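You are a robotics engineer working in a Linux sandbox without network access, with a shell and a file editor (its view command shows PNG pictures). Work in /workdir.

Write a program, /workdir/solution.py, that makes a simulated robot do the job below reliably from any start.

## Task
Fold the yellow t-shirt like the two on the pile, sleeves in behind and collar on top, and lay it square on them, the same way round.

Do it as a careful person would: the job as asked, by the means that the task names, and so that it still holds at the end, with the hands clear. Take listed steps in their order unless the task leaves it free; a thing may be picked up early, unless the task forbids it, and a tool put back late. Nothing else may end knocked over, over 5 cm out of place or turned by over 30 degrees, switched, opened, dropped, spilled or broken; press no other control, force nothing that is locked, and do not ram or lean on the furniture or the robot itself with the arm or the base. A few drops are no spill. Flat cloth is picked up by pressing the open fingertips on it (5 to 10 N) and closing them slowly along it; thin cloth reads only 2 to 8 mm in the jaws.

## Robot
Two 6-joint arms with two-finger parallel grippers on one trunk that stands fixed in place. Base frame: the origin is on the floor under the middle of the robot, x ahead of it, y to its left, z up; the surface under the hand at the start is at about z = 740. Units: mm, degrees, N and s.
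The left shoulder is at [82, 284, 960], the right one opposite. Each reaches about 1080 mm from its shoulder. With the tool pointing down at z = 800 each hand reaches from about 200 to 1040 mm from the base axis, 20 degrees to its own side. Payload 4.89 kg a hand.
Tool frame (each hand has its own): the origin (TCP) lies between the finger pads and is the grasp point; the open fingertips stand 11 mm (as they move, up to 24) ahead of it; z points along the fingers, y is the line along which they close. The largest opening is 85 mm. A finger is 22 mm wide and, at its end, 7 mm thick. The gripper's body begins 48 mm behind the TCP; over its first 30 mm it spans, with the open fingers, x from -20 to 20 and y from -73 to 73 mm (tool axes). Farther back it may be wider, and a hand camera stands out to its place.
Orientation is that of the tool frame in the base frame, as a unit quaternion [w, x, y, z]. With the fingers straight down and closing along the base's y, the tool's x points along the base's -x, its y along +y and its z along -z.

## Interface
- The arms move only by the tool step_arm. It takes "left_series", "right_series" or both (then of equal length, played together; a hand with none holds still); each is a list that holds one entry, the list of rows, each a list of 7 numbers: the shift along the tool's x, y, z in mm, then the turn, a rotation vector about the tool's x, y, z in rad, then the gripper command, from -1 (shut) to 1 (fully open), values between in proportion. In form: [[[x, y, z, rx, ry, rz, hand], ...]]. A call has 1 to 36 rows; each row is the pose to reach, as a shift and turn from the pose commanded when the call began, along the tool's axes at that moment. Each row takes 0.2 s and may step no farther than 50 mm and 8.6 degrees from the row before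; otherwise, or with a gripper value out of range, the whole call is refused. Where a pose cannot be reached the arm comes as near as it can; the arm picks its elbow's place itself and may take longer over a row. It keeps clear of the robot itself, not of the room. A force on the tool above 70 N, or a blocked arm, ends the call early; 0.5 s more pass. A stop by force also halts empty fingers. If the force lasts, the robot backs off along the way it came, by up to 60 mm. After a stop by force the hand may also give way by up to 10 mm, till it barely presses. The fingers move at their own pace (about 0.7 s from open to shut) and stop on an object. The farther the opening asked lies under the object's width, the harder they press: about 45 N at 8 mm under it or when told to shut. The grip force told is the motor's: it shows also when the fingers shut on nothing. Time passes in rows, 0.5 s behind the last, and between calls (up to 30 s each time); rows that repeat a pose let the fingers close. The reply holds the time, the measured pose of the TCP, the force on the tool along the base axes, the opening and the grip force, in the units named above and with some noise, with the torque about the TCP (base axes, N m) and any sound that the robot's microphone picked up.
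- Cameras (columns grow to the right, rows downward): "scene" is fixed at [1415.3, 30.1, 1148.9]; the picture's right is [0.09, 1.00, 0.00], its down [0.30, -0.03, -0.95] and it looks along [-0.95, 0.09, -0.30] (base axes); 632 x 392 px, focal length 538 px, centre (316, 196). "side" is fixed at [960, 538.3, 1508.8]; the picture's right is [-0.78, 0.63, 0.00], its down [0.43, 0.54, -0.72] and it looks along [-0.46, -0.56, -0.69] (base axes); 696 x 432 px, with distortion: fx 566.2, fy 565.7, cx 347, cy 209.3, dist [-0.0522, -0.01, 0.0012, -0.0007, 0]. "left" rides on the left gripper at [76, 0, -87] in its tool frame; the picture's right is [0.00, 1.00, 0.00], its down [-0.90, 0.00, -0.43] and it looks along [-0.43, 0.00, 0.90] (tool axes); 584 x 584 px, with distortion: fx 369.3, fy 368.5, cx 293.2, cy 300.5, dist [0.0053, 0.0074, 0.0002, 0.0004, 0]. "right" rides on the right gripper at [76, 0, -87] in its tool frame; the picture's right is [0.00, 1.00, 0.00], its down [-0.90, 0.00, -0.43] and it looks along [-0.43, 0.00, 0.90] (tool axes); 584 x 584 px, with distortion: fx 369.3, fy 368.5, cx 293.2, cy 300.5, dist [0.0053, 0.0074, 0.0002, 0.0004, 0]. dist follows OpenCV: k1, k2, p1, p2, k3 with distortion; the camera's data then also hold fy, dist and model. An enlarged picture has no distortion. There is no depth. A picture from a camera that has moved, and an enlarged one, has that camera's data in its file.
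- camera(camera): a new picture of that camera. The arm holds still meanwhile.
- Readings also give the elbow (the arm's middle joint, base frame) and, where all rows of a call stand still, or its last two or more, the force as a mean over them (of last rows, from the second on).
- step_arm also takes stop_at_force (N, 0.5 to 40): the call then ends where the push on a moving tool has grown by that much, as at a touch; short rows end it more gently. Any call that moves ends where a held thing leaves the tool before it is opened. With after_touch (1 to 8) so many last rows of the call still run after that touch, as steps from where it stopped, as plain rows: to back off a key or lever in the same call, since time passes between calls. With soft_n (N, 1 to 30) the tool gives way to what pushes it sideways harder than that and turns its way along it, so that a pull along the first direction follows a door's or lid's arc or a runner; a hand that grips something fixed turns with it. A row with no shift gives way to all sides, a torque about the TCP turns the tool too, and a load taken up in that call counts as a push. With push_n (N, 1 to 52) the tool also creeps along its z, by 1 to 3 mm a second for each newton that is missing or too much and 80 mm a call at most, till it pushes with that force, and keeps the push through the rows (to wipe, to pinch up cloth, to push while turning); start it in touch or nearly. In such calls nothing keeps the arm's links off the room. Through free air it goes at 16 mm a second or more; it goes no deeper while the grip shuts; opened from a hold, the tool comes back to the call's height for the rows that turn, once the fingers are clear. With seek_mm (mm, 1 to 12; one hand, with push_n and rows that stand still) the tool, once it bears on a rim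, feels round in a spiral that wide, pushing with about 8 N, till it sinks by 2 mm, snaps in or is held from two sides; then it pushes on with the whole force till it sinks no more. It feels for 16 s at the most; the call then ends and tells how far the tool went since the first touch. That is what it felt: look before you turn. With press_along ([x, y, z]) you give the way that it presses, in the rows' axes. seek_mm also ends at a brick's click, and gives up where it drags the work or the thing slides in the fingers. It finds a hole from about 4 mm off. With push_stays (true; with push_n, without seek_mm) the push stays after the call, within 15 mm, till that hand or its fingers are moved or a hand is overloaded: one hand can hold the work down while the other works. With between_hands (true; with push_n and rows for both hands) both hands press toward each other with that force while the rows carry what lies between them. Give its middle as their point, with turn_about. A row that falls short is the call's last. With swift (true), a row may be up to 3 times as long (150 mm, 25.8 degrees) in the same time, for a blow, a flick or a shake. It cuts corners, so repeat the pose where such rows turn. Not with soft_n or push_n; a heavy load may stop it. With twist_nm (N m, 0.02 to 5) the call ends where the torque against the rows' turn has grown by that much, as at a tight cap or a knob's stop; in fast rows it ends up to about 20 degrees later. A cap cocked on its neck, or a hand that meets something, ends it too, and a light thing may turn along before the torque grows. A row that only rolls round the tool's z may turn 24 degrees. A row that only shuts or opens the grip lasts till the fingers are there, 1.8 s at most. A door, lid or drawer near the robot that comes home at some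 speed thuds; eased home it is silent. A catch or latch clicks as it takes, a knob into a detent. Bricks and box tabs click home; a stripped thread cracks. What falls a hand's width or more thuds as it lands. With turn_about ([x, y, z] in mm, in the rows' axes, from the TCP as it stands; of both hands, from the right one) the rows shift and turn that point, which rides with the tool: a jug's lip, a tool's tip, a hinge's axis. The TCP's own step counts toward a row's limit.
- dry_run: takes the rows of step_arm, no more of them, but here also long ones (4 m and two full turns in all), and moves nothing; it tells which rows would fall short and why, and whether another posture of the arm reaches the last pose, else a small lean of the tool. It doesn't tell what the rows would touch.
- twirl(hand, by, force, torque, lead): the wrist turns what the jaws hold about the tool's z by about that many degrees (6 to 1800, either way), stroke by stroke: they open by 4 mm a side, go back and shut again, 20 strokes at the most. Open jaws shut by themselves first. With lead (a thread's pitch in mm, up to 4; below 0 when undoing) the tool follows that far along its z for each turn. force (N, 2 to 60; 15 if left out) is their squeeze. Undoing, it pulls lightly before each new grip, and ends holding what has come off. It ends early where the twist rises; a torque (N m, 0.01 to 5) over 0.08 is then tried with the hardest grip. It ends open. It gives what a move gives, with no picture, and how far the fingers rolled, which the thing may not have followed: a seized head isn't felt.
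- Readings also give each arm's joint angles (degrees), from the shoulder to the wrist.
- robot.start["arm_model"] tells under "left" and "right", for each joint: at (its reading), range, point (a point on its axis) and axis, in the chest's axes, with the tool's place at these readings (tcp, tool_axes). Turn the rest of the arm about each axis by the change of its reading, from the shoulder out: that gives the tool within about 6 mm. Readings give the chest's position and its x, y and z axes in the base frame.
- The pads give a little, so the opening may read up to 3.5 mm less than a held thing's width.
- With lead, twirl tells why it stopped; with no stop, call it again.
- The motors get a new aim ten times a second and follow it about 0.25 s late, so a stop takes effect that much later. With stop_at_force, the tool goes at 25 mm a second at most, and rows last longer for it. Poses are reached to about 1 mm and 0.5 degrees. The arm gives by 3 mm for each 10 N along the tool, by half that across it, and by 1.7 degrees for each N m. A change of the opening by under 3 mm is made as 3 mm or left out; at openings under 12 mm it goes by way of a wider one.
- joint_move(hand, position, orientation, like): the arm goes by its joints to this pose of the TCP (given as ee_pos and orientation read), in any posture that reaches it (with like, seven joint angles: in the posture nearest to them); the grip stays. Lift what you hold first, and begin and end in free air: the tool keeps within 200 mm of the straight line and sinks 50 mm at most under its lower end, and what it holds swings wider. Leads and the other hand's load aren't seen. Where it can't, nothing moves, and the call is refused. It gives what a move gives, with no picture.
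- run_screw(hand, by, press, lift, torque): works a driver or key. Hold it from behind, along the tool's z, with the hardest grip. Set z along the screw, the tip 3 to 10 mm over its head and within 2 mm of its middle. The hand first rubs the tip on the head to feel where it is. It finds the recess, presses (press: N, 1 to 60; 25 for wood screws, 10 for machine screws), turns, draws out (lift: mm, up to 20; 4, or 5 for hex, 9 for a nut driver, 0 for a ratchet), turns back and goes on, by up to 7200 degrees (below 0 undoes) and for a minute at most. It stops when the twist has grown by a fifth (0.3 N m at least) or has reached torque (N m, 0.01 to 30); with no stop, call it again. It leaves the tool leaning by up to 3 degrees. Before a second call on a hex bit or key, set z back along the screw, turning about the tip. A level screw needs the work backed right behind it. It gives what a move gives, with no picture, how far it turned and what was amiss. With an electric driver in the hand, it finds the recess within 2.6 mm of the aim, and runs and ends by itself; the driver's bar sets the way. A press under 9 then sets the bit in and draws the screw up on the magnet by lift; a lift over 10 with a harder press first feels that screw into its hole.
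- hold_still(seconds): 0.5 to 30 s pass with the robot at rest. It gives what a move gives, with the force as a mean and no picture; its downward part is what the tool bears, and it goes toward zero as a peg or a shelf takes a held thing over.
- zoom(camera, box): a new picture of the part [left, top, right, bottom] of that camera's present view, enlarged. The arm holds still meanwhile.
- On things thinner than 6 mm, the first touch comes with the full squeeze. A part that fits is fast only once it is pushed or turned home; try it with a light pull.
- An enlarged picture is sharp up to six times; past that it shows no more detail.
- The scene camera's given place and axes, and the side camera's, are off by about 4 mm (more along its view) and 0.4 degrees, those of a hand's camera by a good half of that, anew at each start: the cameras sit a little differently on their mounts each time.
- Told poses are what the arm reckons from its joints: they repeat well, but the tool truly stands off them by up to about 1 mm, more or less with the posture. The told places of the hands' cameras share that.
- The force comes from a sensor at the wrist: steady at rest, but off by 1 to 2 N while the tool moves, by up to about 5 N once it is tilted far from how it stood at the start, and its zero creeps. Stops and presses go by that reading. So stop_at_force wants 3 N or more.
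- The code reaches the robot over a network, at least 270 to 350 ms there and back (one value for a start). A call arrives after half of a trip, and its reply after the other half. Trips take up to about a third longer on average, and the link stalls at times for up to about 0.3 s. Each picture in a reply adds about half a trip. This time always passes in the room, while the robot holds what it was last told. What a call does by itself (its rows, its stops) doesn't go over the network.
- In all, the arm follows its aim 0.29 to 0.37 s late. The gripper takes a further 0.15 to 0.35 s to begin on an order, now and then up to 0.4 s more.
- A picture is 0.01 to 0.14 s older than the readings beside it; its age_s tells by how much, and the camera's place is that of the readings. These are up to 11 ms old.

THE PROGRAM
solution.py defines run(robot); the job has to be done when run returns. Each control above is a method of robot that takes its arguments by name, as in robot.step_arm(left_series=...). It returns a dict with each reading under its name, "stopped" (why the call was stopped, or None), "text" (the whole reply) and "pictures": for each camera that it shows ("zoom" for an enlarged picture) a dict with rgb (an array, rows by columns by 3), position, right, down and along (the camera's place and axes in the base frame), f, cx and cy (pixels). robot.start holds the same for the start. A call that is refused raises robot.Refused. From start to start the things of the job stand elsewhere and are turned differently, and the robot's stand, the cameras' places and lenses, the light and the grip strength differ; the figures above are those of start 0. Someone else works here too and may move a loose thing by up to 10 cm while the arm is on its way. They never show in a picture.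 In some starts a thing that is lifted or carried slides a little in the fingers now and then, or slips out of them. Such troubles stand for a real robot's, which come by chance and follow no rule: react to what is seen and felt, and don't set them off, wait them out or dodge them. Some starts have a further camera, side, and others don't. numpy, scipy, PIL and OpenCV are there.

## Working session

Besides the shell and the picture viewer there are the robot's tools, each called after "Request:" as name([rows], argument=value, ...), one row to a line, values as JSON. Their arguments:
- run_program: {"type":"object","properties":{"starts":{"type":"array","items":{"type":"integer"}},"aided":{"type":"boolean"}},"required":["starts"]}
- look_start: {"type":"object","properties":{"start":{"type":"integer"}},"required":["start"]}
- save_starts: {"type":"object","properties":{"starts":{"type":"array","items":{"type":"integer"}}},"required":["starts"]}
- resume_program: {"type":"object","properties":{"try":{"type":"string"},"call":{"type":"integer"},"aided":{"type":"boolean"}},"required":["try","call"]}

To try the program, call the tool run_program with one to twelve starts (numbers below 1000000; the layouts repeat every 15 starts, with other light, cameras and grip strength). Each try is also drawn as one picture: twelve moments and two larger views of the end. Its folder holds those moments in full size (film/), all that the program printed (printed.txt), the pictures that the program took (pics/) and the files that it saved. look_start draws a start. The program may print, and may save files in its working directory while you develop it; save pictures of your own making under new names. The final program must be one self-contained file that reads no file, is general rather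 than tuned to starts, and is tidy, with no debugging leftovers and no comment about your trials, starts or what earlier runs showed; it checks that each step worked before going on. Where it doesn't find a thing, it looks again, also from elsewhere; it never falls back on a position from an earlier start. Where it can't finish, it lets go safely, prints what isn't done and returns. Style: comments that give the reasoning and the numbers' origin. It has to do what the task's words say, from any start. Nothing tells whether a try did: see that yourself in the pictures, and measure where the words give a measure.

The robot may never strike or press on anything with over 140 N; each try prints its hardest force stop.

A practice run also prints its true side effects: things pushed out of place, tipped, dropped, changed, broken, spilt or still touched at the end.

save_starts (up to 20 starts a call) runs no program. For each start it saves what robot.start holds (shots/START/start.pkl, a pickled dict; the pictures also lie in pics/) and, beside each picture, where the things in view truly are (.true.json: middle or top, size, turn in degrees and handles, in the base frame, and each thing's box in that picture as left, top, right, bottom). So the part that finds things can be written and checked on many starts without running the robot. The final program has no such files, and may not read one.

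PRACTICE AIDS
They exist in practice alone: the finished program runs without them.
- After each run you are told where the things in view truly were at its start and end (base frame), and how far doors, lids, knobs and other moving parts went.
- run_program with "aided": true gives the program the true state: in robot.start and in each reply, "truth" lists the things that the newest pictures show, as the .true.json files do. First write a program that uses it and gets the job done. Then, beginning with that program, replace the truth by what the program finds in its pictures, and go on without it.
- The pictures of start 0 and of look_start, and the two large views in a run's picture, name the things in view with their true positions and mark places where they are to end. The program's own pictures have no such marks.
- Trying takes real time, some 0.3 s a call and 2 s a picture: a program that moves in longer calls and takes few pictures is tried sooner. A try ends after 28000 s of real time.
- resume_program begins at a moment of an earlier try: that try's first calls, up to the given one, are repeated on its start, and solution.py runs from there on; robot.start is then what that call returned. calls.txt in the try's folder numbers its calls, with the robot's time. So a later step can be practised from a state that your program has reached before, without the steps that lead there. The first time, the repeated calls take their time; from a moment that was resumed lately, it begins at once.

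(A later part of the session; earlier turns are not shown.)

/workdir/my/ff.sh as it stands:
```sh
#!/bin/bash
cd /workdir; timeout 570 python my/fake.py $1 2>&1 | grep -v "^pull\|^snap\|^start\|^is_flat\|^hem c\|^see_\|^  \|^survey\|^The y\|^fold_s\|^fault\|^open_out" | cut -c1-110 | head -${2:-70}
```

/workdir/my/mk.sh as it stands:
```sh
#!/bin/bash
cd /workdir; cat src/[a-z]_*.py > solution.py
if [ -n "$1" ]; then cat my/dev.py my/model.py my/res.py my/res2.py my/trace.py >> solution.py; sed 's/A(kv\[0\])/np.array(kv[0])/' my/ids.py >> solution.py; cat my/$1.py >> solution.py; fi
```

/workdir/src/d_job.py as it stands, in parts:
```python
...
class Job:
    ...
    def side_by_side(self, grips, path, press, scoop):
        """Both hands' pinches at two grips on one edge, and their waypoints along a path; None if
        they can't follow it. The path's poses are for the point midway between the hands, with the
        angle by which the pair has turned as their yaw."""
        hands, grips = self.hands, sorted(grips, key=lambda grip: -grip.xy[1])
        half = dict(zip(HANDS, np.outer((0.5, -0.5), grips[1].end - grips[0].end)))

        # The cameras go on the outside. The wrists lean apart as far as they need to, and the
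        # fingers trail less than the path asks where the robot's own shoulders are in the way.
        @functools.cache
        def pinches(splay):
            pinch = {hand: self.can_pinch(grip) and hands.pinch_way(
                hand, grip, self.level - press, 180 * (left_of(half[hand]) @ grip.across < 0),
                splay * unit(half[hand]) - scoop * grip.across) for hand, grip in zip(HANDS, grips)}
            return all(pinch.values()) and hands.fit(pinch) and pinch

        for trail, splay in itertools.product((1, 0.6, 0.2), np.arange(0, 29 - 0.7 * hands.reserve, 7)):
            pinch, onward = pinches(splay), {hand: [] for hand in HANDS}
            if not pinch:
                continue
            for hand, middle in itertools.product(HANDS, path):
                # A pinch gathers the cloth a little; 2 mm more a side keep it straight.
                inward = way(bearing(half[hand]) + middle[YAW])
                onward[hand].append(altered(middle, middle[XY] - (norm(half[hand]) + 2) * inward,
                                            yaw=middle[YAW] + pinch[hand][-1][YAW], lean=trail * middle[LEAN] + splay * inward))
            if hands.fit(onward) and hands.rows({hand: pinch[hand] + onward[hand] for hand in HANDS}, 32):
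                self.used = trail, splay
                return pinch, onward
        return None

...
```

```bash
cd /workdir && sed -i 's/np.arange(0, 29 - 0.7 \* hands.reserve, 7)/range(0, int(29 - 0.7 * hands.reserve), 7)/' src/d_job.py && my/mk.sh e14 && my/ff.sh 5,7,10,11,13,14,1 90
```

```text
== start 5 sim 259 cpu 7.8
plan_lay 20 [791.1, -253.0] ([320.0, -370.0], 180, (0, 0))
plan_lay 20 [791.1, -253.0] ([630.0, 40.0], 50, (0, 0))
fold_hem [480.1, -139.1] -129.9 180.5 223.0 ((0.2, 7), 0)
push_pile [-0.9, 0.4] 40.0
stack (1, 7)
push_pile [0.9, -0.4] 38.6
== start 7 sim 257 cpu 6.9
plan_lay 20 [750.5, 60.2] ([400.0, -290.0], 170, (180, 0))
plan_lay 20 [750.5, 60.2] ([620.0, -240.0], -40, (0, 0))
fold_hem [433.7, -91.2] 141.4 180.5 223.2 ((1, 0), 0)
stack (1, 0)
== start 10 sim 234 cpu 6.8
plan_lay 20 [766.1, -285.9] ([280.0, -200.0], 170, (0, 0))
plan_lay 20 [766.1, -285.9] ([640.0, 10.0], 40, (0, 0))
fold_hem [467.6, -134.9] -139.8 179.0 223.2 ((0.2, 0), 0)
stack (1, 7)
== start 11 sim 235 cpu 6.7
plan_lay 20 [746.2, -255.9] ([290.0, -170.0], 170, (0, 0))
plan_lay 20 [746.2, -255.9] ([620.0, 20.0], 40, (0, 0))
fold_hem [441.5, -130.1] -140.3 180.5 223.1 ((0.2, 0), 0)
stack (1, 0)
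== start 13 sim 254 cpu 6.4
plan_lay 20 [749.1, 60.0] ([330.0, -270.0], 190, (0, 0))
plan_lay 20 [749.1, 60.0] ([610.0, -260.0], -45, (0, 0))
fold_hem [435.8, -95.5] 136.8 180.0 223.3 ((1, 0), 0)
stack (1, 7)
== start 14 sim 240 cpu 6.5
plan_lay 20 [777.3, -283.0] ([430.0, -140.0], 210, (0, 0))
plan_lay 20 [777.3, -283.0] ([650.0, 10.0], 40, (0, 0))
fold_hem [477.2, -135.2] -140.0 180.0 223.1 ((0.6, 7), 0)
stack (1, 7)
== start 1 sim 296 cpu 180.3
plan_lay 20 [778.0, -673.0] ([640.0, -580.0], -10, (0, 0))
plan_lay 20 [778.0, -673.0] None
plan_lay 10 [778.2, -673.1] None
plan_lay 0 [778.2, -673.1] None
plan_lay 20 [778.2, -673.1] None
plan_lay 10 [778.2, -673.1] None
plan_lay 0 [778.2, -673.1] None
plan_lay 20 [778.2, -673.1] None
plan_lay 10 [778.2, -673.1] ([640.0, -580.0], -10, (0, 0))
MISHAP a pose is out of reach
plan_lay 20 [778.2, -673.1] None
plan_lay 10 [778.0, -673.0] None
plan_lay 0 [778.0, -673.0] None
plan_lay 20 [778.0, -673.0] ([640.0, -580.0], -10, (180, 0))
plan_lay 20 [778.0, -673.0] None
plan_lay 10 [778.0, -673.0] None
plan_lay 0 [778.0, -673.0] None
plan_lay 20 [778.0, -673.0] None
plan_lay 10 [778.0, -673.0] None
plan_lay 0 [778.0, -673.0] None
plan_lay 20 [778.0, -673.0] None
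plan_lay 10 [778.0, -673.0] None
plan_lay 0 [778.0, -673.0] None
drag
plan_lay 20 [778.0, -673.0] None
plan_lay 10 [778.2, -673.2] None
plan_lay 0 [778.2, -673.2] None
plan_lay 20 [778.2, -673.2] None
plan_lay 10 [778.2, -673.2] None
plan_lay 0 [778.2, -673.2] None
plan_lay 20 [778.2, -673.2] None
plan_lay 10 [778.2, -673.2] None
plan_lay 0 [778.2, -673.2] None
plan_lay 20 [778.2, -673.2] None
plan_lay 10 [778.2, -673.2] None
plan_lay 0 [778.2, -673.2] None
drag
plan_lay 20 [778.2, -673.2] None
plan_lay 10 [778.2, -673.2] None
plan_lay 0 [778.2, -673.2] None
plan_lay 20 [778.2, -673.2] None
plan_lay 10 [778.2, -673.2] None
plan_lay 0 [778.2, -673.2] None
plan_lay 20 [778.2, -673.2] None
plan_lay 10 [778.2, -673.2] None
plan_lay 0 [778.2, -673.2] None
drag
plan_lay 20 [778.2, -673.2] None
plan_lay 10 [778.2, -673.2] None
plan_lay 0 [778.2, -673.2] None
plan_lay 20 [778.2, -673.2] None
plan_lay 10 [778.2, -673.2] None
plan_lay 0 [778.2, -673.2] None
plan_lay 20 [778.2, -673.2] None
plan_lay 10 [778.2, -673.2] None
plan_lay 0 [778.2, -673.2] None
drag
```

Request:
run_program(starts=[0,2,3,4,5,6,8,9,10,12,13,14], aided=true)

```text
start 0: the program ran to its end; ended at 404 s after 157 calls; force stops 0; side effects: none; picture: runs/014_start0/film.png
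truly, at the start (base frame, mm): yellow t-shirt middle [801.0, 66.0, 762.0], its own corners (two of the hem, then the upper outer ends) [[767.0, 85.0, 742.0], [749.0, 69.0, 742.0], [782.0, -23.0, 741.0], [730.0, 183.0, 743.0]], the middle of its top edge [817.0, 114.0, 741.0], 27% lying open; folded red t-shirt middle [839.0, -186.0, 771.0], turned -93.0 degrees; folded blue t-shirt middle [849.0, -187.0, 750.0], turned -96.0 degrees
truly, at the end (base frame, mm): yellow t-shirt middle [547.0, -59.0, 745.0], its own corners (two of the hem, then the upper outer ends) [[570.0, 212.0, 747.0], [812.0, 11.0, 751.0], [622.0, -217.0, 741.0], [378.0, -93.0, 752.0]], the middle of its top edge [412.0, -201.0, 742.0], 90% lying open; folded red t-shirt middle [839.0, -186.0, 771.0], turned -93.0 degrees; folded blue t-shirt middle [849.0, -187.0, 750.0], turned -96.0 degrees

start 2: the program ran to its end; ended at 312 s after 139 calls; force stops 0; side effects: none; picture: runs/014_start2/film.png
truly, at the start (base frame, mm): yellow t-shirt middle [703.0, -82.0, 762.0], its own corners (two of the hem, then the upper outer ends) [[664.0, -74.0, 742.0], [652.0, -95.0, 741.0], [710.0, -173.0, 741.0], [601.0, 9.0, 743.0]], the middle of its top edge [704.0, -32.0, 741.0], 27% lying open; folded red t-shirt middle [740.0, -361.0, 771.0], turned -90.0 degrees; folded blue t-shirt middle [750.0, -358.0, 750.0], turned -92.0 degrees
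truly, at the end (base frame, mm): yellow t-shirt middle [736.0, -354.0, 794.0], its own corners (two of the hem, then the upper outer ends) [[838.0, -305.0, 791.0], [832.0, -383.0, 789.0], [746.0, -404.0, 791.0], [779.0, -300.0, 790.0]], the middle of its top edge [840.0, -361.0, 783.0], 28% lying open; folded red t-shirt middle [740.0, -361.0, 771.0], turned -91.0 degrees; folded blue t-shirt middle [750.0, -358.0, 750.0], turned -92.0 degrees
The yellow t-shirt lies folded on the pile.

start 3: the program ran to its end; ended at 365 s after 156 calls; force stops 0; side effects: none; picture: runs/014_start3/film.png
truly, at the start (base frame, mm): yellow t-shirt middle [844.0, -177.0, 762.0], its own corners (two of the hem, then the upper outer ends) [[804.0, -176.0, 742.0], [796.0, -198.0, 741.0], [867.0, -265.0, 741.0], [727.0, -105.0, 743.0]], the middle of its top edge [836.0, -127.0, 741.0], 27% lying open; folded red t-shirt middle [880.0, -485.0, 771.0], turned -69.0 degrees; folded blue t-shirt middle [888.0, -476.0, 750.0], turned -72.0 degrees
truly, at the end (base frame, mm): yellow t-shirt middle [865.0, -499.0, 797.0], its own corners (two of the hem, then the upper outer ends) [[930.0, -419.0, 787.0], [967.0, -515.0, 789.0], [886.0, -535.0, 807.0], [871.0, -439.0, 790.0]], the middle of its top edge [962.0, -456.0, 783.0], 28% lying open; folded red t-shirt middle [887.0, -481.0, 771.0], turned -68.0 degrees; folded blue t-shirt middle [894.0, -478.0, 750.0], turned -70.0 degrees
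The yellow t-shirt lies folded on the pile.

start 4: the program ran to its end; ended at 403 s after 166 calls; force stops 0; side effects: none; picture: runs/014_start4/film.png
truly, at the start (base frame, mm): yellow t-shirt middle [794.0, -222.0, 762.0], its own corners (two of the hem, then the upper outer ends) [[755.0, -216.0, 742.0], [744.0, -237.0, 741.0], [807.0, -311.0, 741.0], [686.0, -137.0, 742.0]], the middle of its top edge [791.0, -171.0, 741.0], 28% lying open; folded red t-shirt middle [828.0, -521.0, 771.0], turned -88.0 degrees; folded blue t-shirt middle [839.0, -516.0, 750.0], turned -90.0 degrees
truly, at the end (base frame, mm): yellow t-shirt middle [780.0, -509.0, 796.0], its own corners (two of the hem, then the upper outer ends) [[887.0, -443.0, 796.0], [821.0, -570.0, 791.0], [781.0, -575.0, 791.0], [832.0, -453.0, 794.0]], the middle of its top edge [880.0, -539.0, 784.0], 28% lying open; folded red t-shirt middle [793.0, -514.0, 771.0], turned -98.0 degrees; folded blue t-shirt middle [805.0, -518.0, 750.0], turned -97.0 degrees

start 5: the program ran to its end; ended at 291 s after 131 calls; force stops 0; side effects: none; picture: runs/014_start5/film.png
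truly, at the start (base frame, mm): yellow t-shirt middle [708.0, 26.0, 762.0], its own corners (two of the hem, then the upper outer ends) [[669.0, 34.0, 742.0], [657.0, 13.0, 742.0], [715.0, -65.0, 741.0], [607.0, 117.0, 743.0]], the middle of its top edge [709.0, 76.0, 741.0], 27% lying open; folded red t-shirt middle [791.0, -253.0, 771.0], turned -112.0 degrees; folded blue t-shirt middle [800.0, -249.0, 750.0], turned -114.0 degrees
truly, at the end (base frame, mm): yellow t-shirt middle [788.0, -244.0, 799.0], its own corners (two of the hem, then the upper outer ends) [[927.0, -245.0, 794.0], [836.0, -344.0, 788.0], [741.0, -290.0, 799.0], [868.0, -216.0, 797.0]], the middle of its top edge [860.0, -285.0, 807.0], 25% lying open; folded red t-shirt middle [791.0, -253.0, 771.0], turned -112.0 degrees; folded blue t-shirt middle [800.0, -249.0, 750.0], turned -114.0 degrees
The yellow t-shirt lies folded on the pile.

start 6: the program ran to its end; ended at 2 s after 1 calls; force stops 0; side effects: none; picture: runs/014_start6/film.png
truly, at the start (base frame, mm): yellow t-shirt middle [599.0, -295.0, 762.0], its own corners (two of the hem, then the upper outer ends) [[636.0, -306.0, 742.0], [650.0, -287.0, 741.0], [600.0, -204.0, 741.0], [691.0, -395.0, 743.0]], the middle of its top edge [593.0, -345.0, 741.0], 27% lying open; folded red t-shirt middle [560.0, -9.0, 771.0], turned 93.0 degrees; folded blue t-shirt middle [548.0, -15.0, 750.0], turned 91.0 degrees
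truly, at the end (base frame, mm): yellow t-shirt middle [599.0, -295.0, 762.0], its own corners (two of the hem, then the upper outer ends) [[636.0, -306.0, 742.0], [650.0, -287.0, 741.0], [600.0, -204.0, 741.0], [691.0, -395.0, 743.0]], the middle of its top edge [593.0, -345.0, 741.0], 27% lying open
Not done: the yellow t-shirt is not neatly on the pile; stopped in row 6 (left hand): the arm was blocked; the commanded pose is now the measured one

start 8: the program ran to its end; ended at 403 s after 163 calls; force stops 0; side effects: tee pile was pushed out of place; picture: runs/014_start8/film.png
truly, at the start (base frame, mm): yellow t-shirt middle [842.0, -171.0, 762.0], its own corners (two of the hem, then the upper outer ends) [[802.0, -172.0, 742.0], [796.0, -195.0, 741.0], [871.0, -257.0, 741.0], [721.0, -107.0, 743.0]], the middle of its top edge [830.0, -122.0, 741.0], 27% lying open; folded red t-shirt middle [807.0, -482.0, 771.0], turned -105.0 degrees; folded blue t-shirt middle [817.0, -482.0, 750.0], turned -107.0 degrees
truly, at the end (base frame, mm): yellow t-shirt middle [725.0, -413.0, 795.0], its own corners (two of the hem, then the upper outer ends) [[826.0, -405.0, 797.0], [807.0, -467.0, 797.0], [727.0, -474.0, 793.0], [754.0, -383.0, 790.0]], the middle of its top edge [823.0, -444.0, 784.0], 27% lying open; folded blue t-shirt middle [750.0, -417.0, 750.0], turned -104.0 degrees; folded red t-shirt middle [740.0, -414.0, 771.0], turned -104.0 degrees

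start 9: the program ran to its end; ended at 404 s after 157 calls; force stops 0; side effects: tee pile was pushed out of place; picture: runs/014_start9/film.png
truly, at the start (base frame, mm): yellow t-shirt middle [836.0, -206.0, 762.0], its own corners (two of the hem, then the upper outer ends) [[798.0, -200.0, 742.0], [786.0, -221.0, 742.0], [847.0, -296.0, 741.0], [731.0, -119.0, 743.0]], the middle of its top edge [835.0, -156.0, 741.0], 27% lying open
truly, at the end (base frame, mm): yellow t-shirt middle [832.0, -343.0, 794.0], its own corners (two of the hem, then the upper outer ends) [[910.0, -274.0, 806.0], [937.0, -356.0, 800.0], [865.0, -388.0, 790.0], [843.0, -263.0, 792.0]], the middle of its top edge [920.0, -324.0, 794.0], 27% lying open; folded red t-shirt middle [853.0, -336.0, 771.0], turned -76.0 degrees; folded blue t-shirt middle [862.0, -326.0, 750.0], turned -75.0 degrees

start 10: the program ran to its end; ended at 287 s after 137 calls; force stops 0; side effects: none; picture: runs/014_start10/film.png
truly, at the start (base frame, mm): yellow t-shirt middle [743.0, 20.0, 766.0], its own corners (two of the hem, then the upper outer ends) [[707.0, 34.0, 742.0], [694.0, 14.0, 742.0], [750.0, -66.0, 741.0], [648.0, 110.0, 741.0]], the middle of its top edge [748.0, 75.0, 741.0], 24% lying open; folded red t-shirt middle [766.0, -286.0, 771.0], turned -95.0 degrees; folded blue t-shirt middle [776.0, -287.0, 750.0], turned -97.0 degrees
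truly, at the end (base frame, mm): yellow t-shirt middle [758.0, -276.0, 795.0], its own corners (two of the hem, then the upper outer ends) [[873.0, -227.0, 797.0], [836.0, -335.0, 801.0], [758.0, -323.0, 791.0], [755.0, -243.0, 791.0]], the middle of its top edge [855.0, -275.0, 801.0], 26% lying open; folded red t-shirt middle [766.0, -286.0, 771.0], turned -95.0 degrees; folded blue t-shirt middle [776.0, -287.0, 750.0], turned -97.0 degrees
The yellow t-shirt lies folded on the pile.

start 12: the program ran to its end; ended at 403 s after 161 calls; force stops 0; side effects: tee pile is still touched; picture: runs/014_start12/film.png
truly, at the start (base frame, mm): yellow t-shirt middle [759.0, -105.0, 762.0], its own corners (two of the hem, then the upper outer ends) [[721.0, -97.0, 742.0], [709.0, -117.0, 742.0], [766.0, -196.0, 741.0], [658.0, -13.0, 743.0]], the middle of its top edge [760.0, -55.0, 741.0], 27% lying open; folded red t-shirt middle [808.0, -429.0, 771.0], turned -114.0 degrees; folded blue t-shirt middle [817.0, -424.0, 750.0], turned -116.0 degrees
truly, at the end (base frame, mm): yellow t-shirt middle [792.0, -421.0, 794.0], its own corners (two of the hem, then the upper outer ends) [[895.0, -410.0, 791.0], [879.0, -474.0, 796.0], [837.0, -392.0, 799.0], [803.0, -373.0, 790.0]], the middle of its top edge [889.0, -465.0, 799.0], 27% lying open; folded blue t-shirt middle [800.0, -413.0, 750.0], turned -108.0 degrees; folded red t-shirt middle [802.0, -416.0, 771.0], turned -108.0 degrees

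start 13: the program ran to its end; ended at 290 s after 129 calls; force stops 0; side effects: none; picture: runs/014_start13/film.png
truly, at the start (base frame, mm): yellow t-shirt middle [696.0, 330.0, 762.0], its own corners (two of the hem, then the upper outer ends) [[660.0, 346.0, 742.0], [645.0, 328.0, 742.0], [685.0, 240.0, 741.0], [615.0, 440.0, 743.0]], the middle of its top edge [708.0, 379.0, 741.0], 27% lying open; folded red t-shirt middle [749.0, 60.0, 771.0], turned -64.0 degrees; folded blue t-shirt middle [756.0, 65.0, 750.0], turned -67.0 degrees
truly, at the end (base frame, mm): yellow t-shirt middle [737.0, 54.0, 795.0], its own corners (two of the hem, then the upper outer ends) [[799.0, 129.0, 798.0], [842.0, 61.0, 802.0], [778.0, 25.0, 791.0], [722.0, 112.0, 798.0]], the middle of its top edge [826.0, 103.0, 799.0], 28% lying open; folded red t-shirt middle [749.0, 60.0, 771.0], turned -64.0 degrees; folded blue t-shirt middle [756.0, 65.0, 750.0], turned -67.0 degrees
The yellow t-shirt lies folded on the pile.

start 14: the program ran to its end; ended at 289 s after 131 calls; force stops 0; side effects: none; picture: runs/014_start14/film.png
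truly, at the start (base frame, mm): yellow t-shirt middle [774.0, 52.0, 762.0], its own corners (two of the hem, then the upper outer ends) [[738.0, 67.0, 742.0], [722.0, 49.0, 741.0], [764.0, -39.0, 741.0], [695.0, 165.0, 737.0]], the middle of its top edge [784.0, 101.0, 741.0], 27% lying open; folded red t-shirt middle [777.0, -283.0, 771.0], turned -72.0 degrees; folded blue t-shirt middle [786.0, -273.0, 750.0], turned -75.0 degrees
truly, at the end (base frame, mm): yellow t-shirt middle [770.0, -280.0, 798.0], its own corners (two of the hem, then the upper outer ends) [[852.0, -201.0, 810.0], [875.0, -269.0, 791.0], [779.0, -320.0, 792.0], [782.0, -225.0, 800.0]], the middle of its top edge [853.0, -234.0, 803.0], 25% lying open; folded red t-shirt middle [777.0, -283.0, 771.0], turned -72.0 degrees; folded blue t-shirt middle [786.0, -273.0, 750.0], turned -75.0 degrees
The yellow t-shirt lies folded on the pile.
```

```bash
cd /workdir; for s in 0 2 3 4 5 8 9 10 12 13 14; do echo "== $s"; grep -h "^MISHAP\|^GIVE\|^plan_lay\|^is_flat\|^fold_\|^stack\|^fault\|^push\|^time\|^Trace\|^hem c" runs/014_start$s/log.txt | cut -c1-250; done; cat my/pk.py my/rs.py my/sh.py
```

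```text
== 0
plan_lay 20 [833.2, -187.2] ([340.0, -200.0], 190, (0, 0))
plan_lay 20 [833.2, -187.2] ([340.0, -200.0], 190, (0, 180))
plan_lay 20 [833.2, -187.2] ([340.0, -200.0], 190, (0, 180))
is_flat False 1.8 273.5 78.1 275.0
plan_lay 20 [833.2, -187.2] ([680.0, 100.0], 50, (0, 0))
is_flat False 1.5 284.3 111.8 344.0
plan_lay 20 [833.2, -187.2] ([310.0, -280.0], 160, (0, 0))
plan_lay 20 [833.2, -187.2] ([340.0, -200.0], 190, (0, 0))
plan_lay 20 [833.2, -187.2] ([340.0, -200.0], 190, (180, 0))
is_flat False 0.4 318.3 117.7 365.0
plan_lay 20 [833.2, -187.2] ([680.0, 100.0], 50, (0, 0))
time up
== 2
plan_lay 20 [740.4, -362.7] ([290.0, -300.0], 170, (0, 0))
is_flat False 1.2 311.5 84.8 237.0
plan_lay 20 [740.4, -362.7] ([630.0, -80.0], 40, (0, 0))
is_flat False 0.7 310.1 140.8 419.0
plan_lay 20 [740.4, -362.7] ([630.0, -80.0], 40, (0, 0))
is_flat True 0.6 317.7 141.5 423.0
fold_sides [479.2, -208.0] -141.2 195.0 435.9
hem corners [[77.0, -6.0], [-84.0, 2.0]] 436.0
fold_hem [452.2, -231.1] -141.3 194.5 235.2 ((0.2, 7), 80)
stack (0.6, 7)
fault None [-93.9, 103.8, -106.0, 120.9] 1.2 185.0 228.1 TRUE corners [[105, -97], [-92, -98], [-79, 94], [90, 103]] neck [2.0, 100.0] top 35.0 pile [740.0, -361.0] -91.0
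== 3
plan_lay 20 [876.0, -489.2] ([330.0, -410.0], 180, (0, 180))
is_flat False 1.6 313.7 99.7 285.0
plan_lay 20 [876.0, -489.2] ([760.0, -200.0], 40, (0, 0))
is_flat True 0.3 324.9 146.9 425.0
fold_sides [596.7, -331.4] -142.0 175.0 430.4
hem corners [[75.0, -2.0], [-77.5, 4.0]] 429.2
fold_hem [532.0, -383.6] -142.0 187.0 237.8 ((0.2, 7), 40)
push_pile [-0.4, 0.9] 260.0
stack (1, 7)
fault None [-95.7, 98.7, -125.7, 97.8] 23.5 190.5 223.8 TRUE corners [[91, -123], [-92, -119], [-77, 74], [98, 78]] neck [7.0, 80.0] top 38.0 pile [786.0, -252.0] -67.0
push_pile [0.4, -0.9] 250.9
push_pile [0.4, -0.9] 211.3
== 4
plan_lay 20 [826.2, -519.7] ([330.0, -410.0], 180, (0, 180))
is_flat False 1.6 312.3 99.2 282.0
plan_lay 20 [826.2, -519.7] ([730.0, -230.0], 40, (0, 0))
is_flat True 0.6 315.1 140.6 422.0
fold_sides [581.7, -361.8] -138.8 195.0 429.2
hem corners [[75.0, -5.0], [-81.0, 8.0]] 429.6
fold_hem [523.4, -407.3] -140.9 197.0 245.6 ((0.2, 7), 40)
push_pile [-0.1, 1.0] 320.0
stack (1, 14)
fault None [-91.7, 113.2, -120.4, 110.7] 2.7 196.5 228.4 TRUE corners [[111, -96], [-84, -118], [-81, 90], [103, 81]] neck [-10.0, 88.0] top 39.0 pile [805.0, -208.0] -85.0
push_pile [0.1, -1.0] 313.5
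push_pile [0.0, -1.0] 250.4
push_pile [-0.0, -1.0] 184.9
push_pile [-0.1, -1.0] 69.1
time up
== 5
plan_lay 20 [786.4, -252.9] ([320.0, -370.0], 180, (0, 0))
is_flat False 2.3 309.9 99.0 277.0
plan_lay 20 [786.4, -252.9] ([640.0, 30.0], 45, (0, 0))
is_flat True 1.0 314.3 140.4 422.0
fold_sides [499.9, -121.0] -135.6 186.5 438.4
hem corners [[70.0, -2.0], [-83.0, 15.0]] 439.2
fold_hem [427.5, -188.8] -136.0 188.5 221.6 ((0.2, 7), 0)
stack (0.6, 7)
fault None [-102.6, 111.8, -108.2, 126.1] -26.8 193.0 225.1 TRUE corners [[-74, -103], [-102, 49], [76, 116], [114, -67]] neck [-4.0, 76.0] top 48.0 pile [791.0, -253.0] -112.0
== 8
plan_lay 20 [805.6, -480.6] ([330.0, -370.0], 190, (0, 180))
is_flat False 1.6 316.5 100.9 286.0
plan_lay 20 [805.6, -480.6] ([680.0, -170.0], 45, (0, 0))
is_flat True 0.6 323.5 144.9 420.0
fold_sides [549.7, -319.2] -134.6 175.0 438.1
hem corners [[69.0, -2.0], [-70.0, 0.0]] 438.1
fold_hem [524.9, -339.0] -136.3 181.5 241.3 ((0.2, 14), 80)
push_pile [0.2, 1.0] 300.0
push_pile [-1.0, 0.2] 74.2
stack (1, 7)
fault None [-95.2, 96.4, -123.4, 111.9] -12.3 187.0 230.4 TRUE corners [[-83, -120], [-93, 79], [92, 91], [89, -108]] neck [-7.0, 88.0] top 33.0 pile [794.0, -185.0] -102.0
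push_pile [-0.2, -1.0] 288.3
push_pile [-0.2, -1.0] 150.2
time up
== 9
plan_lay 20 [890.3, -497.8] ([360.0, -420.0], 180, (0, 180))
MISHAP a pose is out of reach
plan_lay 20 [890.3, -497.8] ([360.0, -420.0], 180, (0, 180))
is_flat False 1.1 315.1 97.5 281.0
plan_lay 20 [890.3, -497.8] ([750.0, -230.0], 40, (0, 0))
is_flat True 0.6 321.2 140.3 415.0
fold_sides [597.9, -356.7] -140.8 185.0 431.8
hem corners [[80.0, 4.0], [-74.0, -2.0]] 431.9
fold_hem [539.4, -403.0] -140.2 184.0 232.7 ((0.2, 7), 40)
push_pile [-0.2, 1.0] 300.0
stack (1, 7)
fault None [-91.0, 94.7, -118.9, 97.4] 16.1 184.0 216.0 TRUE corners [[88, -121], [-88, -116], [-90, 84], [95, 72]] neck [0.0, 69.0] top 40.0 pile [820.0, -212.0] -74.0
push_pile [0.3, -1.0] 294.7
push_pile [0.3, -1.0] 203.2
time up
== 10
plan_lay 20 [764.7, -287.8] ([280.0, -200.0], 170, (0, 0))
is_flat False 1.6 310.4 98.2 276.0
plan_lay 20 [764.7, -287.8] ([640.0, 10.0], 40, (0, 0))
is_flat True 0.4 318.7 141.2 420.0
fold_sides [495.1, -137.3] -139.9 182.0 438.7
hem corners [[67.0, -3.0], [-81.0, 12.0]] 438.3
fold_hem [437.5, -186.3] -140.1 192.5 225.6 ((0.2, 7), 40)
stack (1, 7)
fault None [-93.0, 104.4, -113.3, 110.0] -6.9 189.0 215.9 TRUE corners [[-80, -112], [-87, 69], [108, 86], [106, -93]] neck [19.0, 88.0] top 42.0 pile [766.0, -286.0] -95.0
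== 12
plan_lay 20 [804.5, -426.2] ([320.0, -350.0], 180, (0, 0))
is_flat False 1.4 311.2 92.4 265.0
plan_lay 20 [804.5, -426.2] ([680.0, -130.0], 40, (0, 0))
is_flat True 0.6 323.3 147.2 419.0
fold_sides [523.6, -252.8] -141.0 180.0 432.5
hem corners [[77.0, -1.0], [-67.0, -5.0]] 432.3
fold_hem [470.3, -299.9] -138.8 190.0 236.4 ((0.2, 7), 40)
push_pile [0.4, 0.9] 220.0
push_pile [-0.9, 0.4] 137.8
stack (1, 7)
fault None [-96.3, 96.6, -119.7, 100.6] -20.9 187.0 221.3 TRUE corners [[-93, -113], [-90, 78], [100, 69], [90, -116]] neck [-7.0, 86.0] top 33.0 pile [756.0, -181.0] -112.0
push_pile [-0.4, -0.9] 211.5
push_pile [0.9, -0.4] 150.7
time up
== 13
plan_lay 20 [746.2, 57.9] ([330.0, -260.0], 190, (0, 0))
is_flat False 1.4 312.0 83.7 233.0
plan_lay 20 [746.2, 57.9] ([610.0, -250.0], -45, (0, 0))
is_flat True 0.7 321.8 144.4 417.0
fold_sides [462.0, -121.3] 134.9 181.5 436.5
hem corners [[80.8, 4.0], [-78.0, 2.0]] 437.3
fold_hem [397.8, -52.0] 136.6 194.5 236.1 ((1, 0), 0)
stack (1, 7)
fault None [-99.8, 101.5, -114.0, 103.5] 31.1 194.0 219.9 TRUE corners [[87, -107], [-96, -105], [-84, 93], [99, 75]] neck [5.0, 88.0] top 36.0 pile [749.0, 60.0] -64.0
== 14
plan_lay 20 [774.1, -283.8] ([420.0, -150.0], 210, (0, 0))
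is_flat False 1.6 310.0 83.1 239.0
plan_lay 20 [774.1, -283.8] ([660.0, 10.0], 40, (0, 0))
is_flat True 0.6 319.8 140.4 417.0
fold_sides [520.3, -130.0] -137.7 168.5 431.1
hem corners [[69.0, -1.0], [-74.2, 9.0]] 430.5
fold_hem [446.3, -193.1] -138.8 177.0 226.4 ((0.2, 7), 0)
stack (1, 7)
fault None [-89.9, 99.2, -100.6, 104.4] 20.9 176.5 206.9 TRUE corners [[83, -98], [-87, -97], [-72, 91], [103, 82]] neck [23.0, 87.0] top 43.0 pile [777.0, -283.0] -72.0
"""sheet of pictures cropped about the yellow blob: pk.py RUN starts regex cols size [last]"""
exec(open('/workdir/my/off.py').read()); import re
run,starts,rx,cols,size=sys.argv[1],sys.argv[2].split(','),sys.argv[3],int(sys.argv[4]),int(sys.argv[5]); ims=[]
for s in starts:
    fs=[f for f in sorted(glob.glob(f'/workdir/runs/{run}_start{s}/p*.pkl')) if re.search(rx,f.split('/')[-1])]
    if len(sys.argv)>6: fs=fs[-int(sys.argv[6]):]
    for f in fs:
        p,t,d=load(f); rgb=p['rgb']; m=largest(morph(is_yellow(rgb.astype(float))&(p['clear']>0),cv2.MORPH_OPEN,2))
        if m.sum()<50: m[:]=1
        y,x=np.nonzero(m); c=np.array([(x.min()+x.max())/2,(y.min()+y.max())/2]); h=max(np.ptp(x),np.ptp(y))*.5+22
        k=size/(2*h); im=cv2.warpAffine(bgr(rgb),np.array([[k,0,size/2-k*c[0]],[0,k,size/2-k*c[1]]]),(size,size),flags=cv2.INTER_CUBIC); text(im,s+' '+f.split('/')[-1][:-4]); ims.append(im)
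ims+=[ims[0]*0]*(-len(ims)%cols); cv2.imwrite('/workdir/my/v.png',np.vstack([np.hstack(ims[i:i+cols]) for i in range(0,len(ims),cols)]))
"""rectified sheet in the shirt's frame: rs.py RUN starts regex cols scale"""
exec(open('/workdir/my/off.py').read()); import re,ast
run,starts,rx,cols,k=sys.argv[1],sys.argv[2].split(','),sys.argv[3],int(sys.argv[4]),float(sys.argv[5]); ims=[]
W=int(sys.argv[6]) if len(sys.argv)>6 else 170
for s in starts:
    F=None; d=f'/workdir/runs/{run}_start{s}/'
    for l in open(d+'log.txt'):
        m=re.match(r'open_out (\[.*?\]) (\S+)',l)
        if m: F=Frame(ast.literal_eval(m[1]),way(float(m[2])))
        if l.startswith('pic') and F is not None and re.search(rx,l.split()[1]):
            p,t,_=load(d+l.split()[1]+'.pkl'); u,v=np.meshgrid(np.arange(W,-W,-1/k),np.arange(450,-25,-1/k))
            xy=F.origin+u[...,None]*F.across+v[...,None]*F.axis; c,r=project(p,np.dstack([xy,np.full(u.shape,746.)]))
            im=cv2.remap(bgr(p['rgb']),c.astype('f4'),r.astype('f4'),cv2.INTER_CUBIC); g=im.astype('f4'); im=np.clip(g+1.2*(g-cv2.GaussianBlur(g,(0,0),6*k))-25,0,255).astype('u1')
            for uu in(-95,0,95): im[::6,int((W-uu)*k)]=(255,0,0)
            text(im,s+' '+l.split()[1]); ims.append(im)
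ims+=[ims[0]*0]*(-len(ims)%cols); cv2.imwrite('/workdir/my/v.png',np.vstack([np.hstack(ims[i:i+cols]) for i in range(0,len(ims),cols)]))
"""sh.py DIR[,DIR] regex cols size : crops of hand pictures and zooms"""
exec(open('/workdir/my/off.py').read()); import re
ims=[]; rx,cols,size=sys.argv[2],int(sys.argv[3]),int(sys.argv[4])
for d in sys.argv[1].split(','):
    for f in sorted(glob.glob(f'/workdir/runs/{d}/p*.pkl'))+sorted(glob.glob(f'/workdir/runs/{d}/z*.jpg')):
        if not re.search(rx,f.split('/')[-1]): continue
        if f.endswith('jpg'): im=cv2.imread(f); rgb=im[:,:,::-1]; cl=1
        else: p,t,_=load(f); rgb=p['rgb']; cl=p['clear']>0
        m=largest(morph(is_yellow(rgb.astype(float))&cl,cv2.MORPH_OPEN,2))
        if m.sum()<50: m[:]=1
        y,x=np.nonzero(m); c=np.array([(x.min()+x.max())/2,(y.min()+y.max())/2]); h=max(np.ptp(x),np.ptp(y))*.6+22
        k=size/(2*h); im=cv2.warpAffine(bgr(rgb),np.array([[k,0,size/2-k*c[0]],[0,k,size/2-k*c[1]]]),(size,size),flags=cv2.INTER_CUBIC); text(im,d.replace('_start',' ')+' '+f.split('/')[-1][:-4]); ims.append(im)
ims+=[ims[0]*0]*(-len(ims)%cols); cv2.imwrite('/workdir/my/v.png',np.vstack([np.hstack(ims[i:i+cols]) for i in range(0,len(ims),cols)]))
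```

```bash
cd /workdir && rm -f my/v.png; python my/pk.py 014 2,3,4,5,8,9,10,12,13,14 '_end' 4 480; for s in 3 9; do awk '/^fault/{f=1} f' runs/014_start$s/log.txt | grep -v "^pic\|^fault" | cut -c1-190 | head -22; done
```

```text
t=316.3 #140 real=4 | r8 [820, -455, 890] F=[1.3, 0.1, -1.0] w=84.6 
t=323.5 #143 real=6 | r17 [724, -127, 857] F=[-0.9, 0.7, 0.8] w=84.6 
t=328.3 #144 real=6 | r3 [725, -126, 760] F=[-1.4, 0.4, 0.2] w=84.6 
t=332.4 #145 real=33 | r7 [753, -189, 762] F=[-0.9, 0.4, 0.0] w=84.6 stopped in row 2 (right hand): the force on the tool changed by as much as was asked; the 
t=334.3 #146 real=4 | r5 [740, -159, 912] F=[-0.8, 0.0, -0.4] w=84.6 
push_pile [0.4, -0.9] 250.9
t=337.2 #147 real=3 | r9 [769, -305, 1168] F=[-0.4, 0.5, -0.9] w=84.6 
see_stack [786.5, -297.2] 23.8 TRUE corners [[90, -125], [-93, -120], [-78, 73], [98, 76]] neck [7.0, 79.0] top 38.0 pile [803.0, -287.0] -67.0
t=342.6 #150 real=4 | r12 [730, -167, 856] F=[-1.2, 0.4, -0.1] w=85.0 
t=347.4 #151 real=6 | r3 [730, -168, 758] F=[-1.3, -0.6, 0.4] w=84.6 
t=358.1 #152 real=119 | r6 [827, -392, 759] F=[-1.2, 1.6, -0.2] w=85.0 
t=360.0 #153 real=3 | r5 [815, -362, 912] F=[-1.0, 0.1, -0.1] w=84.6 
push_pile [0.4, -0.9] 211.3
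t=362.7 #154 real=3 | r9 [791, -479, 1176] F=[-0.9, 0.0, -0.9] w=85.0 
see_stack [873.7, -500.6] 23.0 TRUE corners [[80, -123], [-102, -120], [-90, 73], [86, 78]] neck [-5.0, 79.0] top 38.0 pile [887.0, -481.0] -68.0
t=353.9 #140 real=3 | r8 [821, -430, 901] F=[-0.4, -0.5, 1.1] w=85.1 
t=361.1 #143 real=5 | r21 [774, -78, 858] F=[0.1, 0.0, 0.4] w=85.1 
t=366.0 #144 real=4 | r3 [774, -78, 760] F=[0.0, -0.1, 0.7] w=85.1 
t=372.1 #145 real=52 | r8 [810, -193, 763] F=[-0.6, 0.2, 1.6] w=85.6 stopped in row 3 (right hand): the force on the tool changed by as much as was asked; the 
t=374.1 #146 real=5 | r5 [801, -162, 913] F=[0.0, 0.0, 0.2] w=85.1 
push_pile [0.3, -1.0] 294.7
t=377.9 #147 real=3 | r14 [763, -318, 1177] F=[-0.6, 0.3, -0.3] w=85.1 
see_stack [831.0, -303.4] 16.0 TRUE corners [[84, -122], [-92, -117], [-93, 82], [91, 71]] neck [-4.0, 68.0] top 40.0 pile [847.0, -296.0] -74.0
t=383.5 #150 real=4 | r13 [793, -168, 856] F=[0.1, 0.2, 0.7] w=85.1 
t=388.4 #151 real=5 | r3 [794, -168, 759] F=[0.3, 0.2, 0.6] w=85.1 
t=392.4 #152 real=55 | r6 [812, -232, 760] F=[0.2, 0.0, 0.6] w=85.1 stopped in row 2 (right hand): the force on the tool changed by as much as was asked; the 
t=394.3 #153 real=4 | r5 [804, -201, 912] F=[0.1, 0.3, -0.3] w=85.1 
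push_pile [0.3, -1.0] 203.2
t=397.3 #154 real=3 | r10 [765, -353, 1175] F=[-0.8, 0.2, -0.8] w=85.1 
see_stack [836.8, -343.5] 13.9 TRUE corners [[83, -122], [-92, -117], [-94, 83], [91, 71]] neck [-5.0, 68.0] top 40.0 pile [853.0, -336.0] -76.0
t=403.8 #157 real=4 | r17 [802, -206, 857] F=[0.4, 0.5, 0.8] w=85.1 
time up
```

View /workdir/my/v.png

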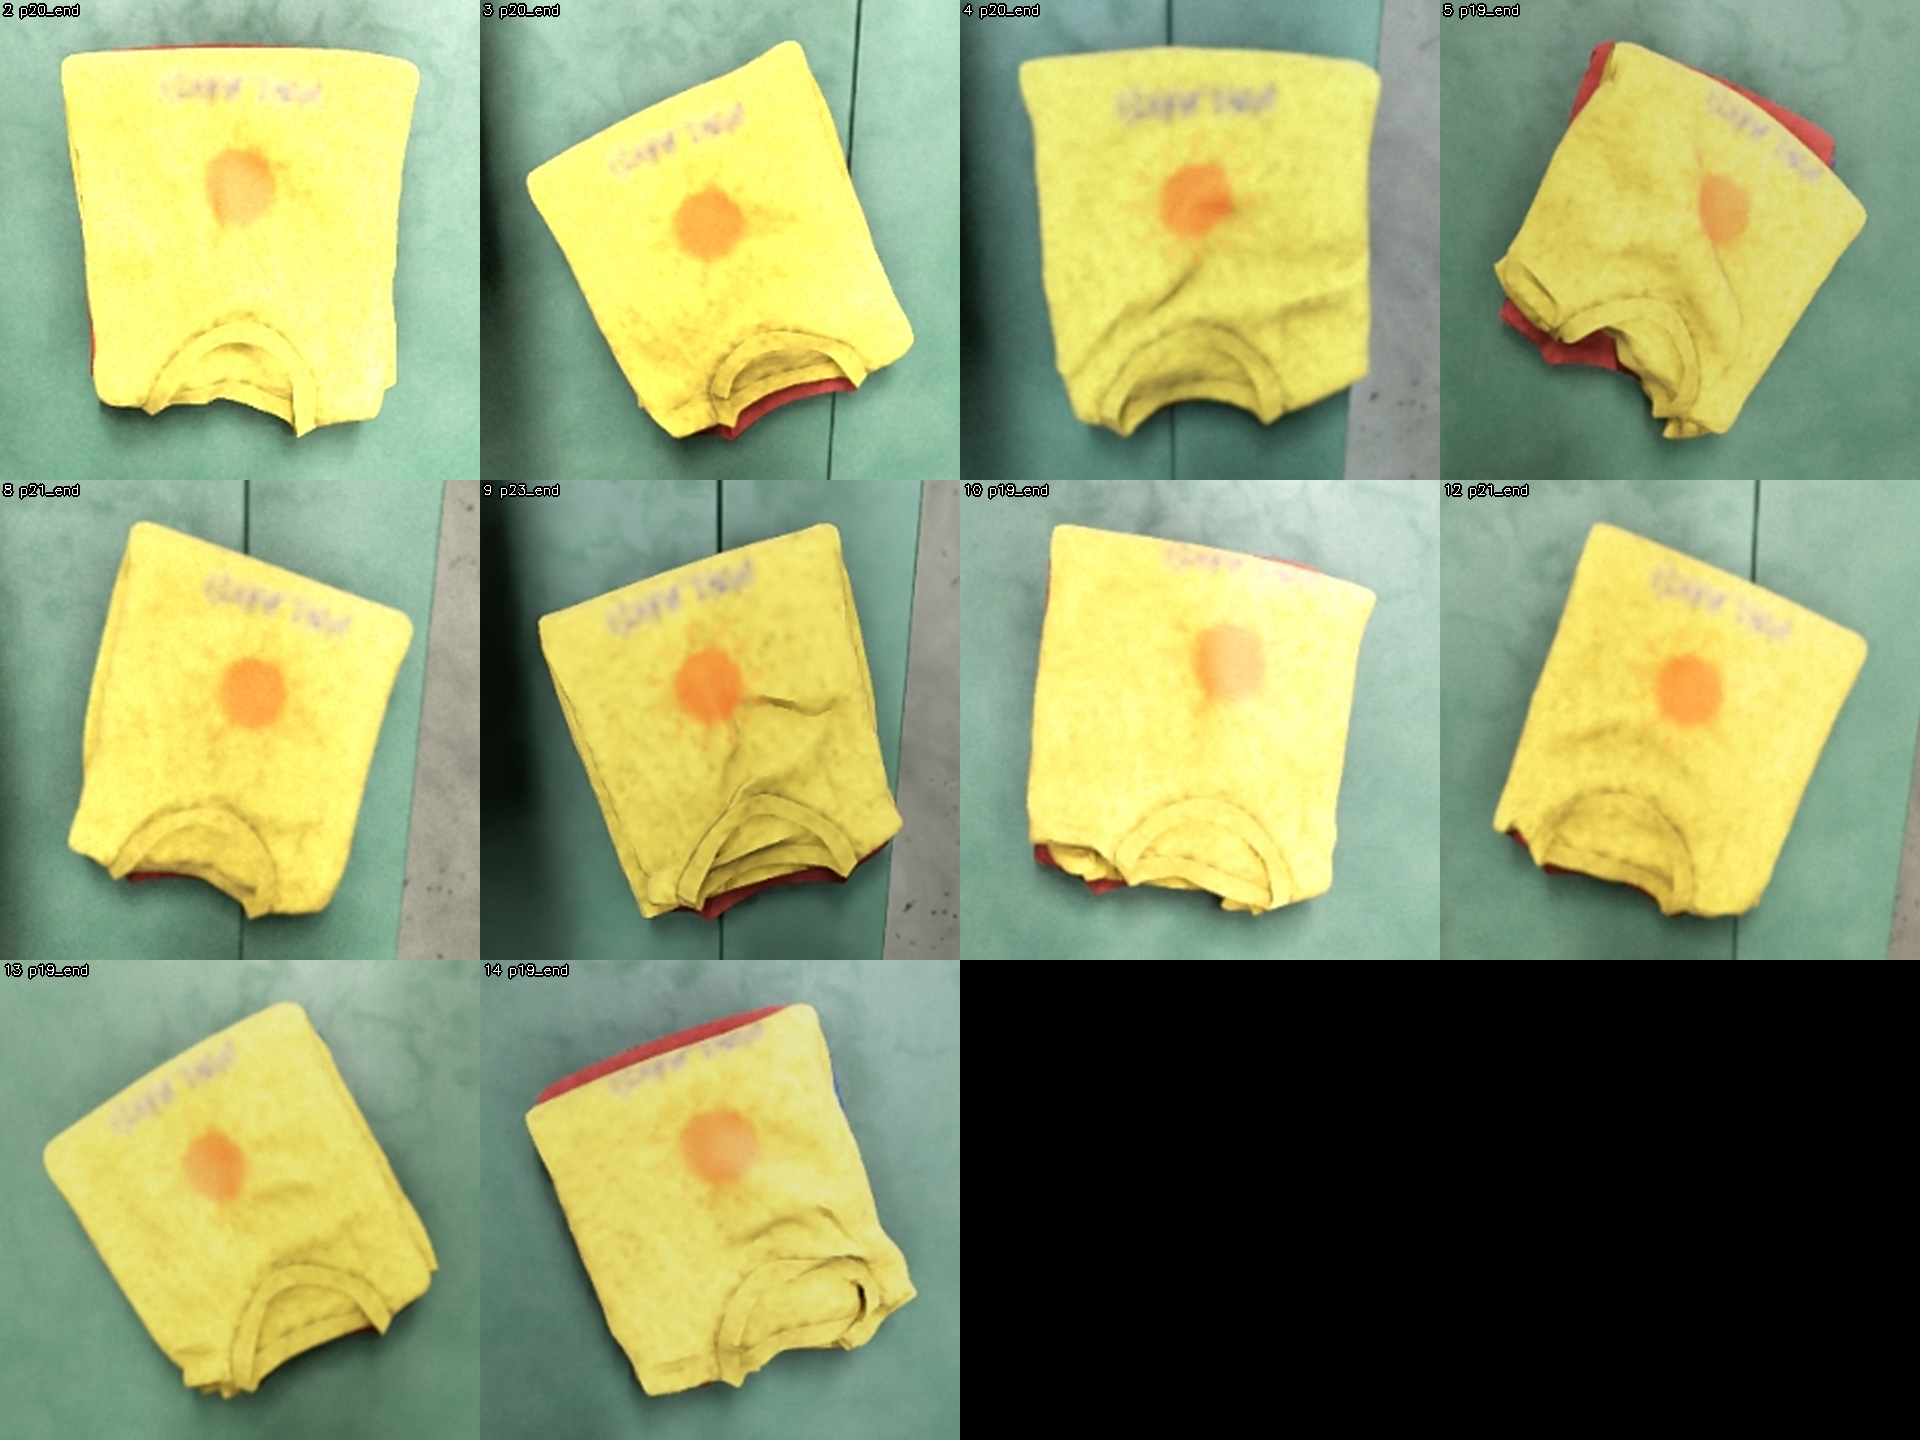

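```bash
cd /workdir && grep -n "stop_at_force" src_v11/d_job.py; for s in 4 8 12; do echo == $s; awk '/^fault/{f=1} f' runs/014_start$s/log.txt | grep "stopped\|^see_st\|^push" | sed 's/TRUE.*top//' | cut -c1-130 | head -22; done; for s in 4 9; do echo == 13/$s; awk '/^fault/{f=1} f' runs/013_start$s/log.txt | grep -v "^pic\|^fault" | sed 's/TRUE.*top//' | cut -c1-130 | head -12; done; grep -h "real=" runs/014_start3/log.txt | awk '{split($3,a,"="); s+=a[2]} END{print s}'
```

```text
300:            if not hands.rows(ways) or hands.move(ways, stride=12, stop_at_force=3):
== 4
t=329.1 #141 real=61 | r8 [799, -172, 763] F=[1.1, 0.3, 0.0] w=85.3 stopped in row 3 (right hand): the force on the tool changed b
push_pile [0.1, -1.0] 313.5
see_stack [805.2, -269.5] 2.6  39.0 pile [811.0, -279.0] -85.0
t=350.8 #148 real=48 | r7 [804, -234, 763] F=[1.3, -0.4, -0.3] w=85.3 stopped in row 3 (right hand): the force on the tool changed
push_pile [0.0, -1.0] 250.4
see_stack [802.0, -333.4] -0.8  39.0 pile [808.0, -343.0] -89.0
t=374.4 #155 real=72 | r5 [802, -346, 763] F=[1.1, 0.1, 0.1] w=85.3 stopped in row 4 (right hand): the force on the tool changed b
push_pile [-0.0, -1.0] 184.9
see_stack [797.0, -446.9] -4.0  38.0 pile [802.0, -456.0] -92.0
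push_pile [-0.1, -1.0] 69.1
see_stack [787.7, -507.2] -9.9  38.0 pile [793.0, -514.0] -98.0
== 8
t=364.9 #150 real=83 | r8 [787, -209, 763] F=[0.3, -0.4, 1.0] w=85.2 stopped in row 5 (right hand): the force on the tool changed 
push_pile [-0.2, -1.0] 288.3
see_stack [759.1, -317.4] -12.8  32.0 pile [765.0, -318.0] -102.0
t=387.2 #157 real=55 | r5 [762, -306, 762] F=[0.3, -0.7, 1.1] w=85.2 stopped in row 4 (right hand): the force on the tool changed 
push_pile [-0.2, -1.0] 150.2
see_stack [733.9, -414.5] -14.7  33.0 pile [740.0, -414.0] -104.0
== 12
push_pile [-0.4, -0.9] 211.5
see_stack [663.2, -373.0] -22.5  33.0 pile [678.0, -371.0] -114.0
t=383.5 #154 real=68 | r5 [626, -359, 762] F=[-1.1, -0.4, 2.4] w=85.9 stopped in row 4 (right hand): the force on the tool changed
push_pile [0.9, -0.4] 150.7
see_stack [744.3, -407.0] -18.7  33.0 pile [750.0, -398.0] -110.0
== 13/4
t=292.9 #99 real=4 | r8 [832, -416, 900] F=[-2.0, 1.4, 1.7] w=84.8 
t=299.6 #102 real=6 | r19 [801, -67, 857] F=[1.0, 0.0, 0.2] w=84.8 
t=304.4 #103 real=6 | r3 [801, -67, 760] F=[1.4, 0.1, 0.7] w=84.8 
t=311.7 #104 real=81 | r8 [812, -216, 764] F=[1.0, 0.3, 1.1] w=85.5 stopped in row 4 (right hand): the force on the tool changed b
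t=313.6 #105 real=5 | r5 [811, -184, 911] F=[1.5, 0.2, -0.3] w=84.8 
push_pile [0.1, -1.0] 311.4
t=316.9 #106 real=4 | r12 [786, -233, 1167] F=[0.5, -0.5, 0.1] w=84.8 
see_stack [824.1, -320.8] 4.6  46.0 pile [819.0, -324.0] -85.0
t=322.8 #109 real=5 | r15 [814, -179, 857] F=[1.6, -0.3, 0.4] w=84.8 
t=327.6 #110 real=6 | r3 [813, -180, 759] F=[1.5, -0.1, 0.7] w=84.8 
t=337.8 #111 real=106 | r6 [829, -411, 759] F=[1.5, 1.1, 0.3] w=84.8 
t=339.7 #112 real=5 | r5 [827, -379, 913] F=[1.7, -0.5, -0.4] w=84.8 
== 13/9
t=269.3 #91 real=4 | r8 [852, -410, 890] F=[-0.8, -0.5, 0.6] w=85.1 
t=277.1 #94 real=8 | r20 [780, -78, 856] F=[0.4, 0.2, 0.5] w=85.1 
t=282.0 #95 real=5 | r3 [780, -78, 758] F=[-0.1, -0.1, 0.6] w=85.1 
t=296.0 #96 real=165 | r8 [860, -394, 758] F=[0.1, 1.6, 0.8] w=85.1 
t=298.0 #97 real=4 | r5 [851, -363, 910] F=[0.3, 0.0, -0.2] w=85.1 
push_pile [0.2, -1.0] 294.4
t=301.8 #98 real=5 | r14 [804, -487, 1175] F=[-0.6, 0.3, -0.6] w=85.1 
see_stack [879.4, -509.1] 9.6  54.0 pile [888.0, -497.0] -78.0
2048
```

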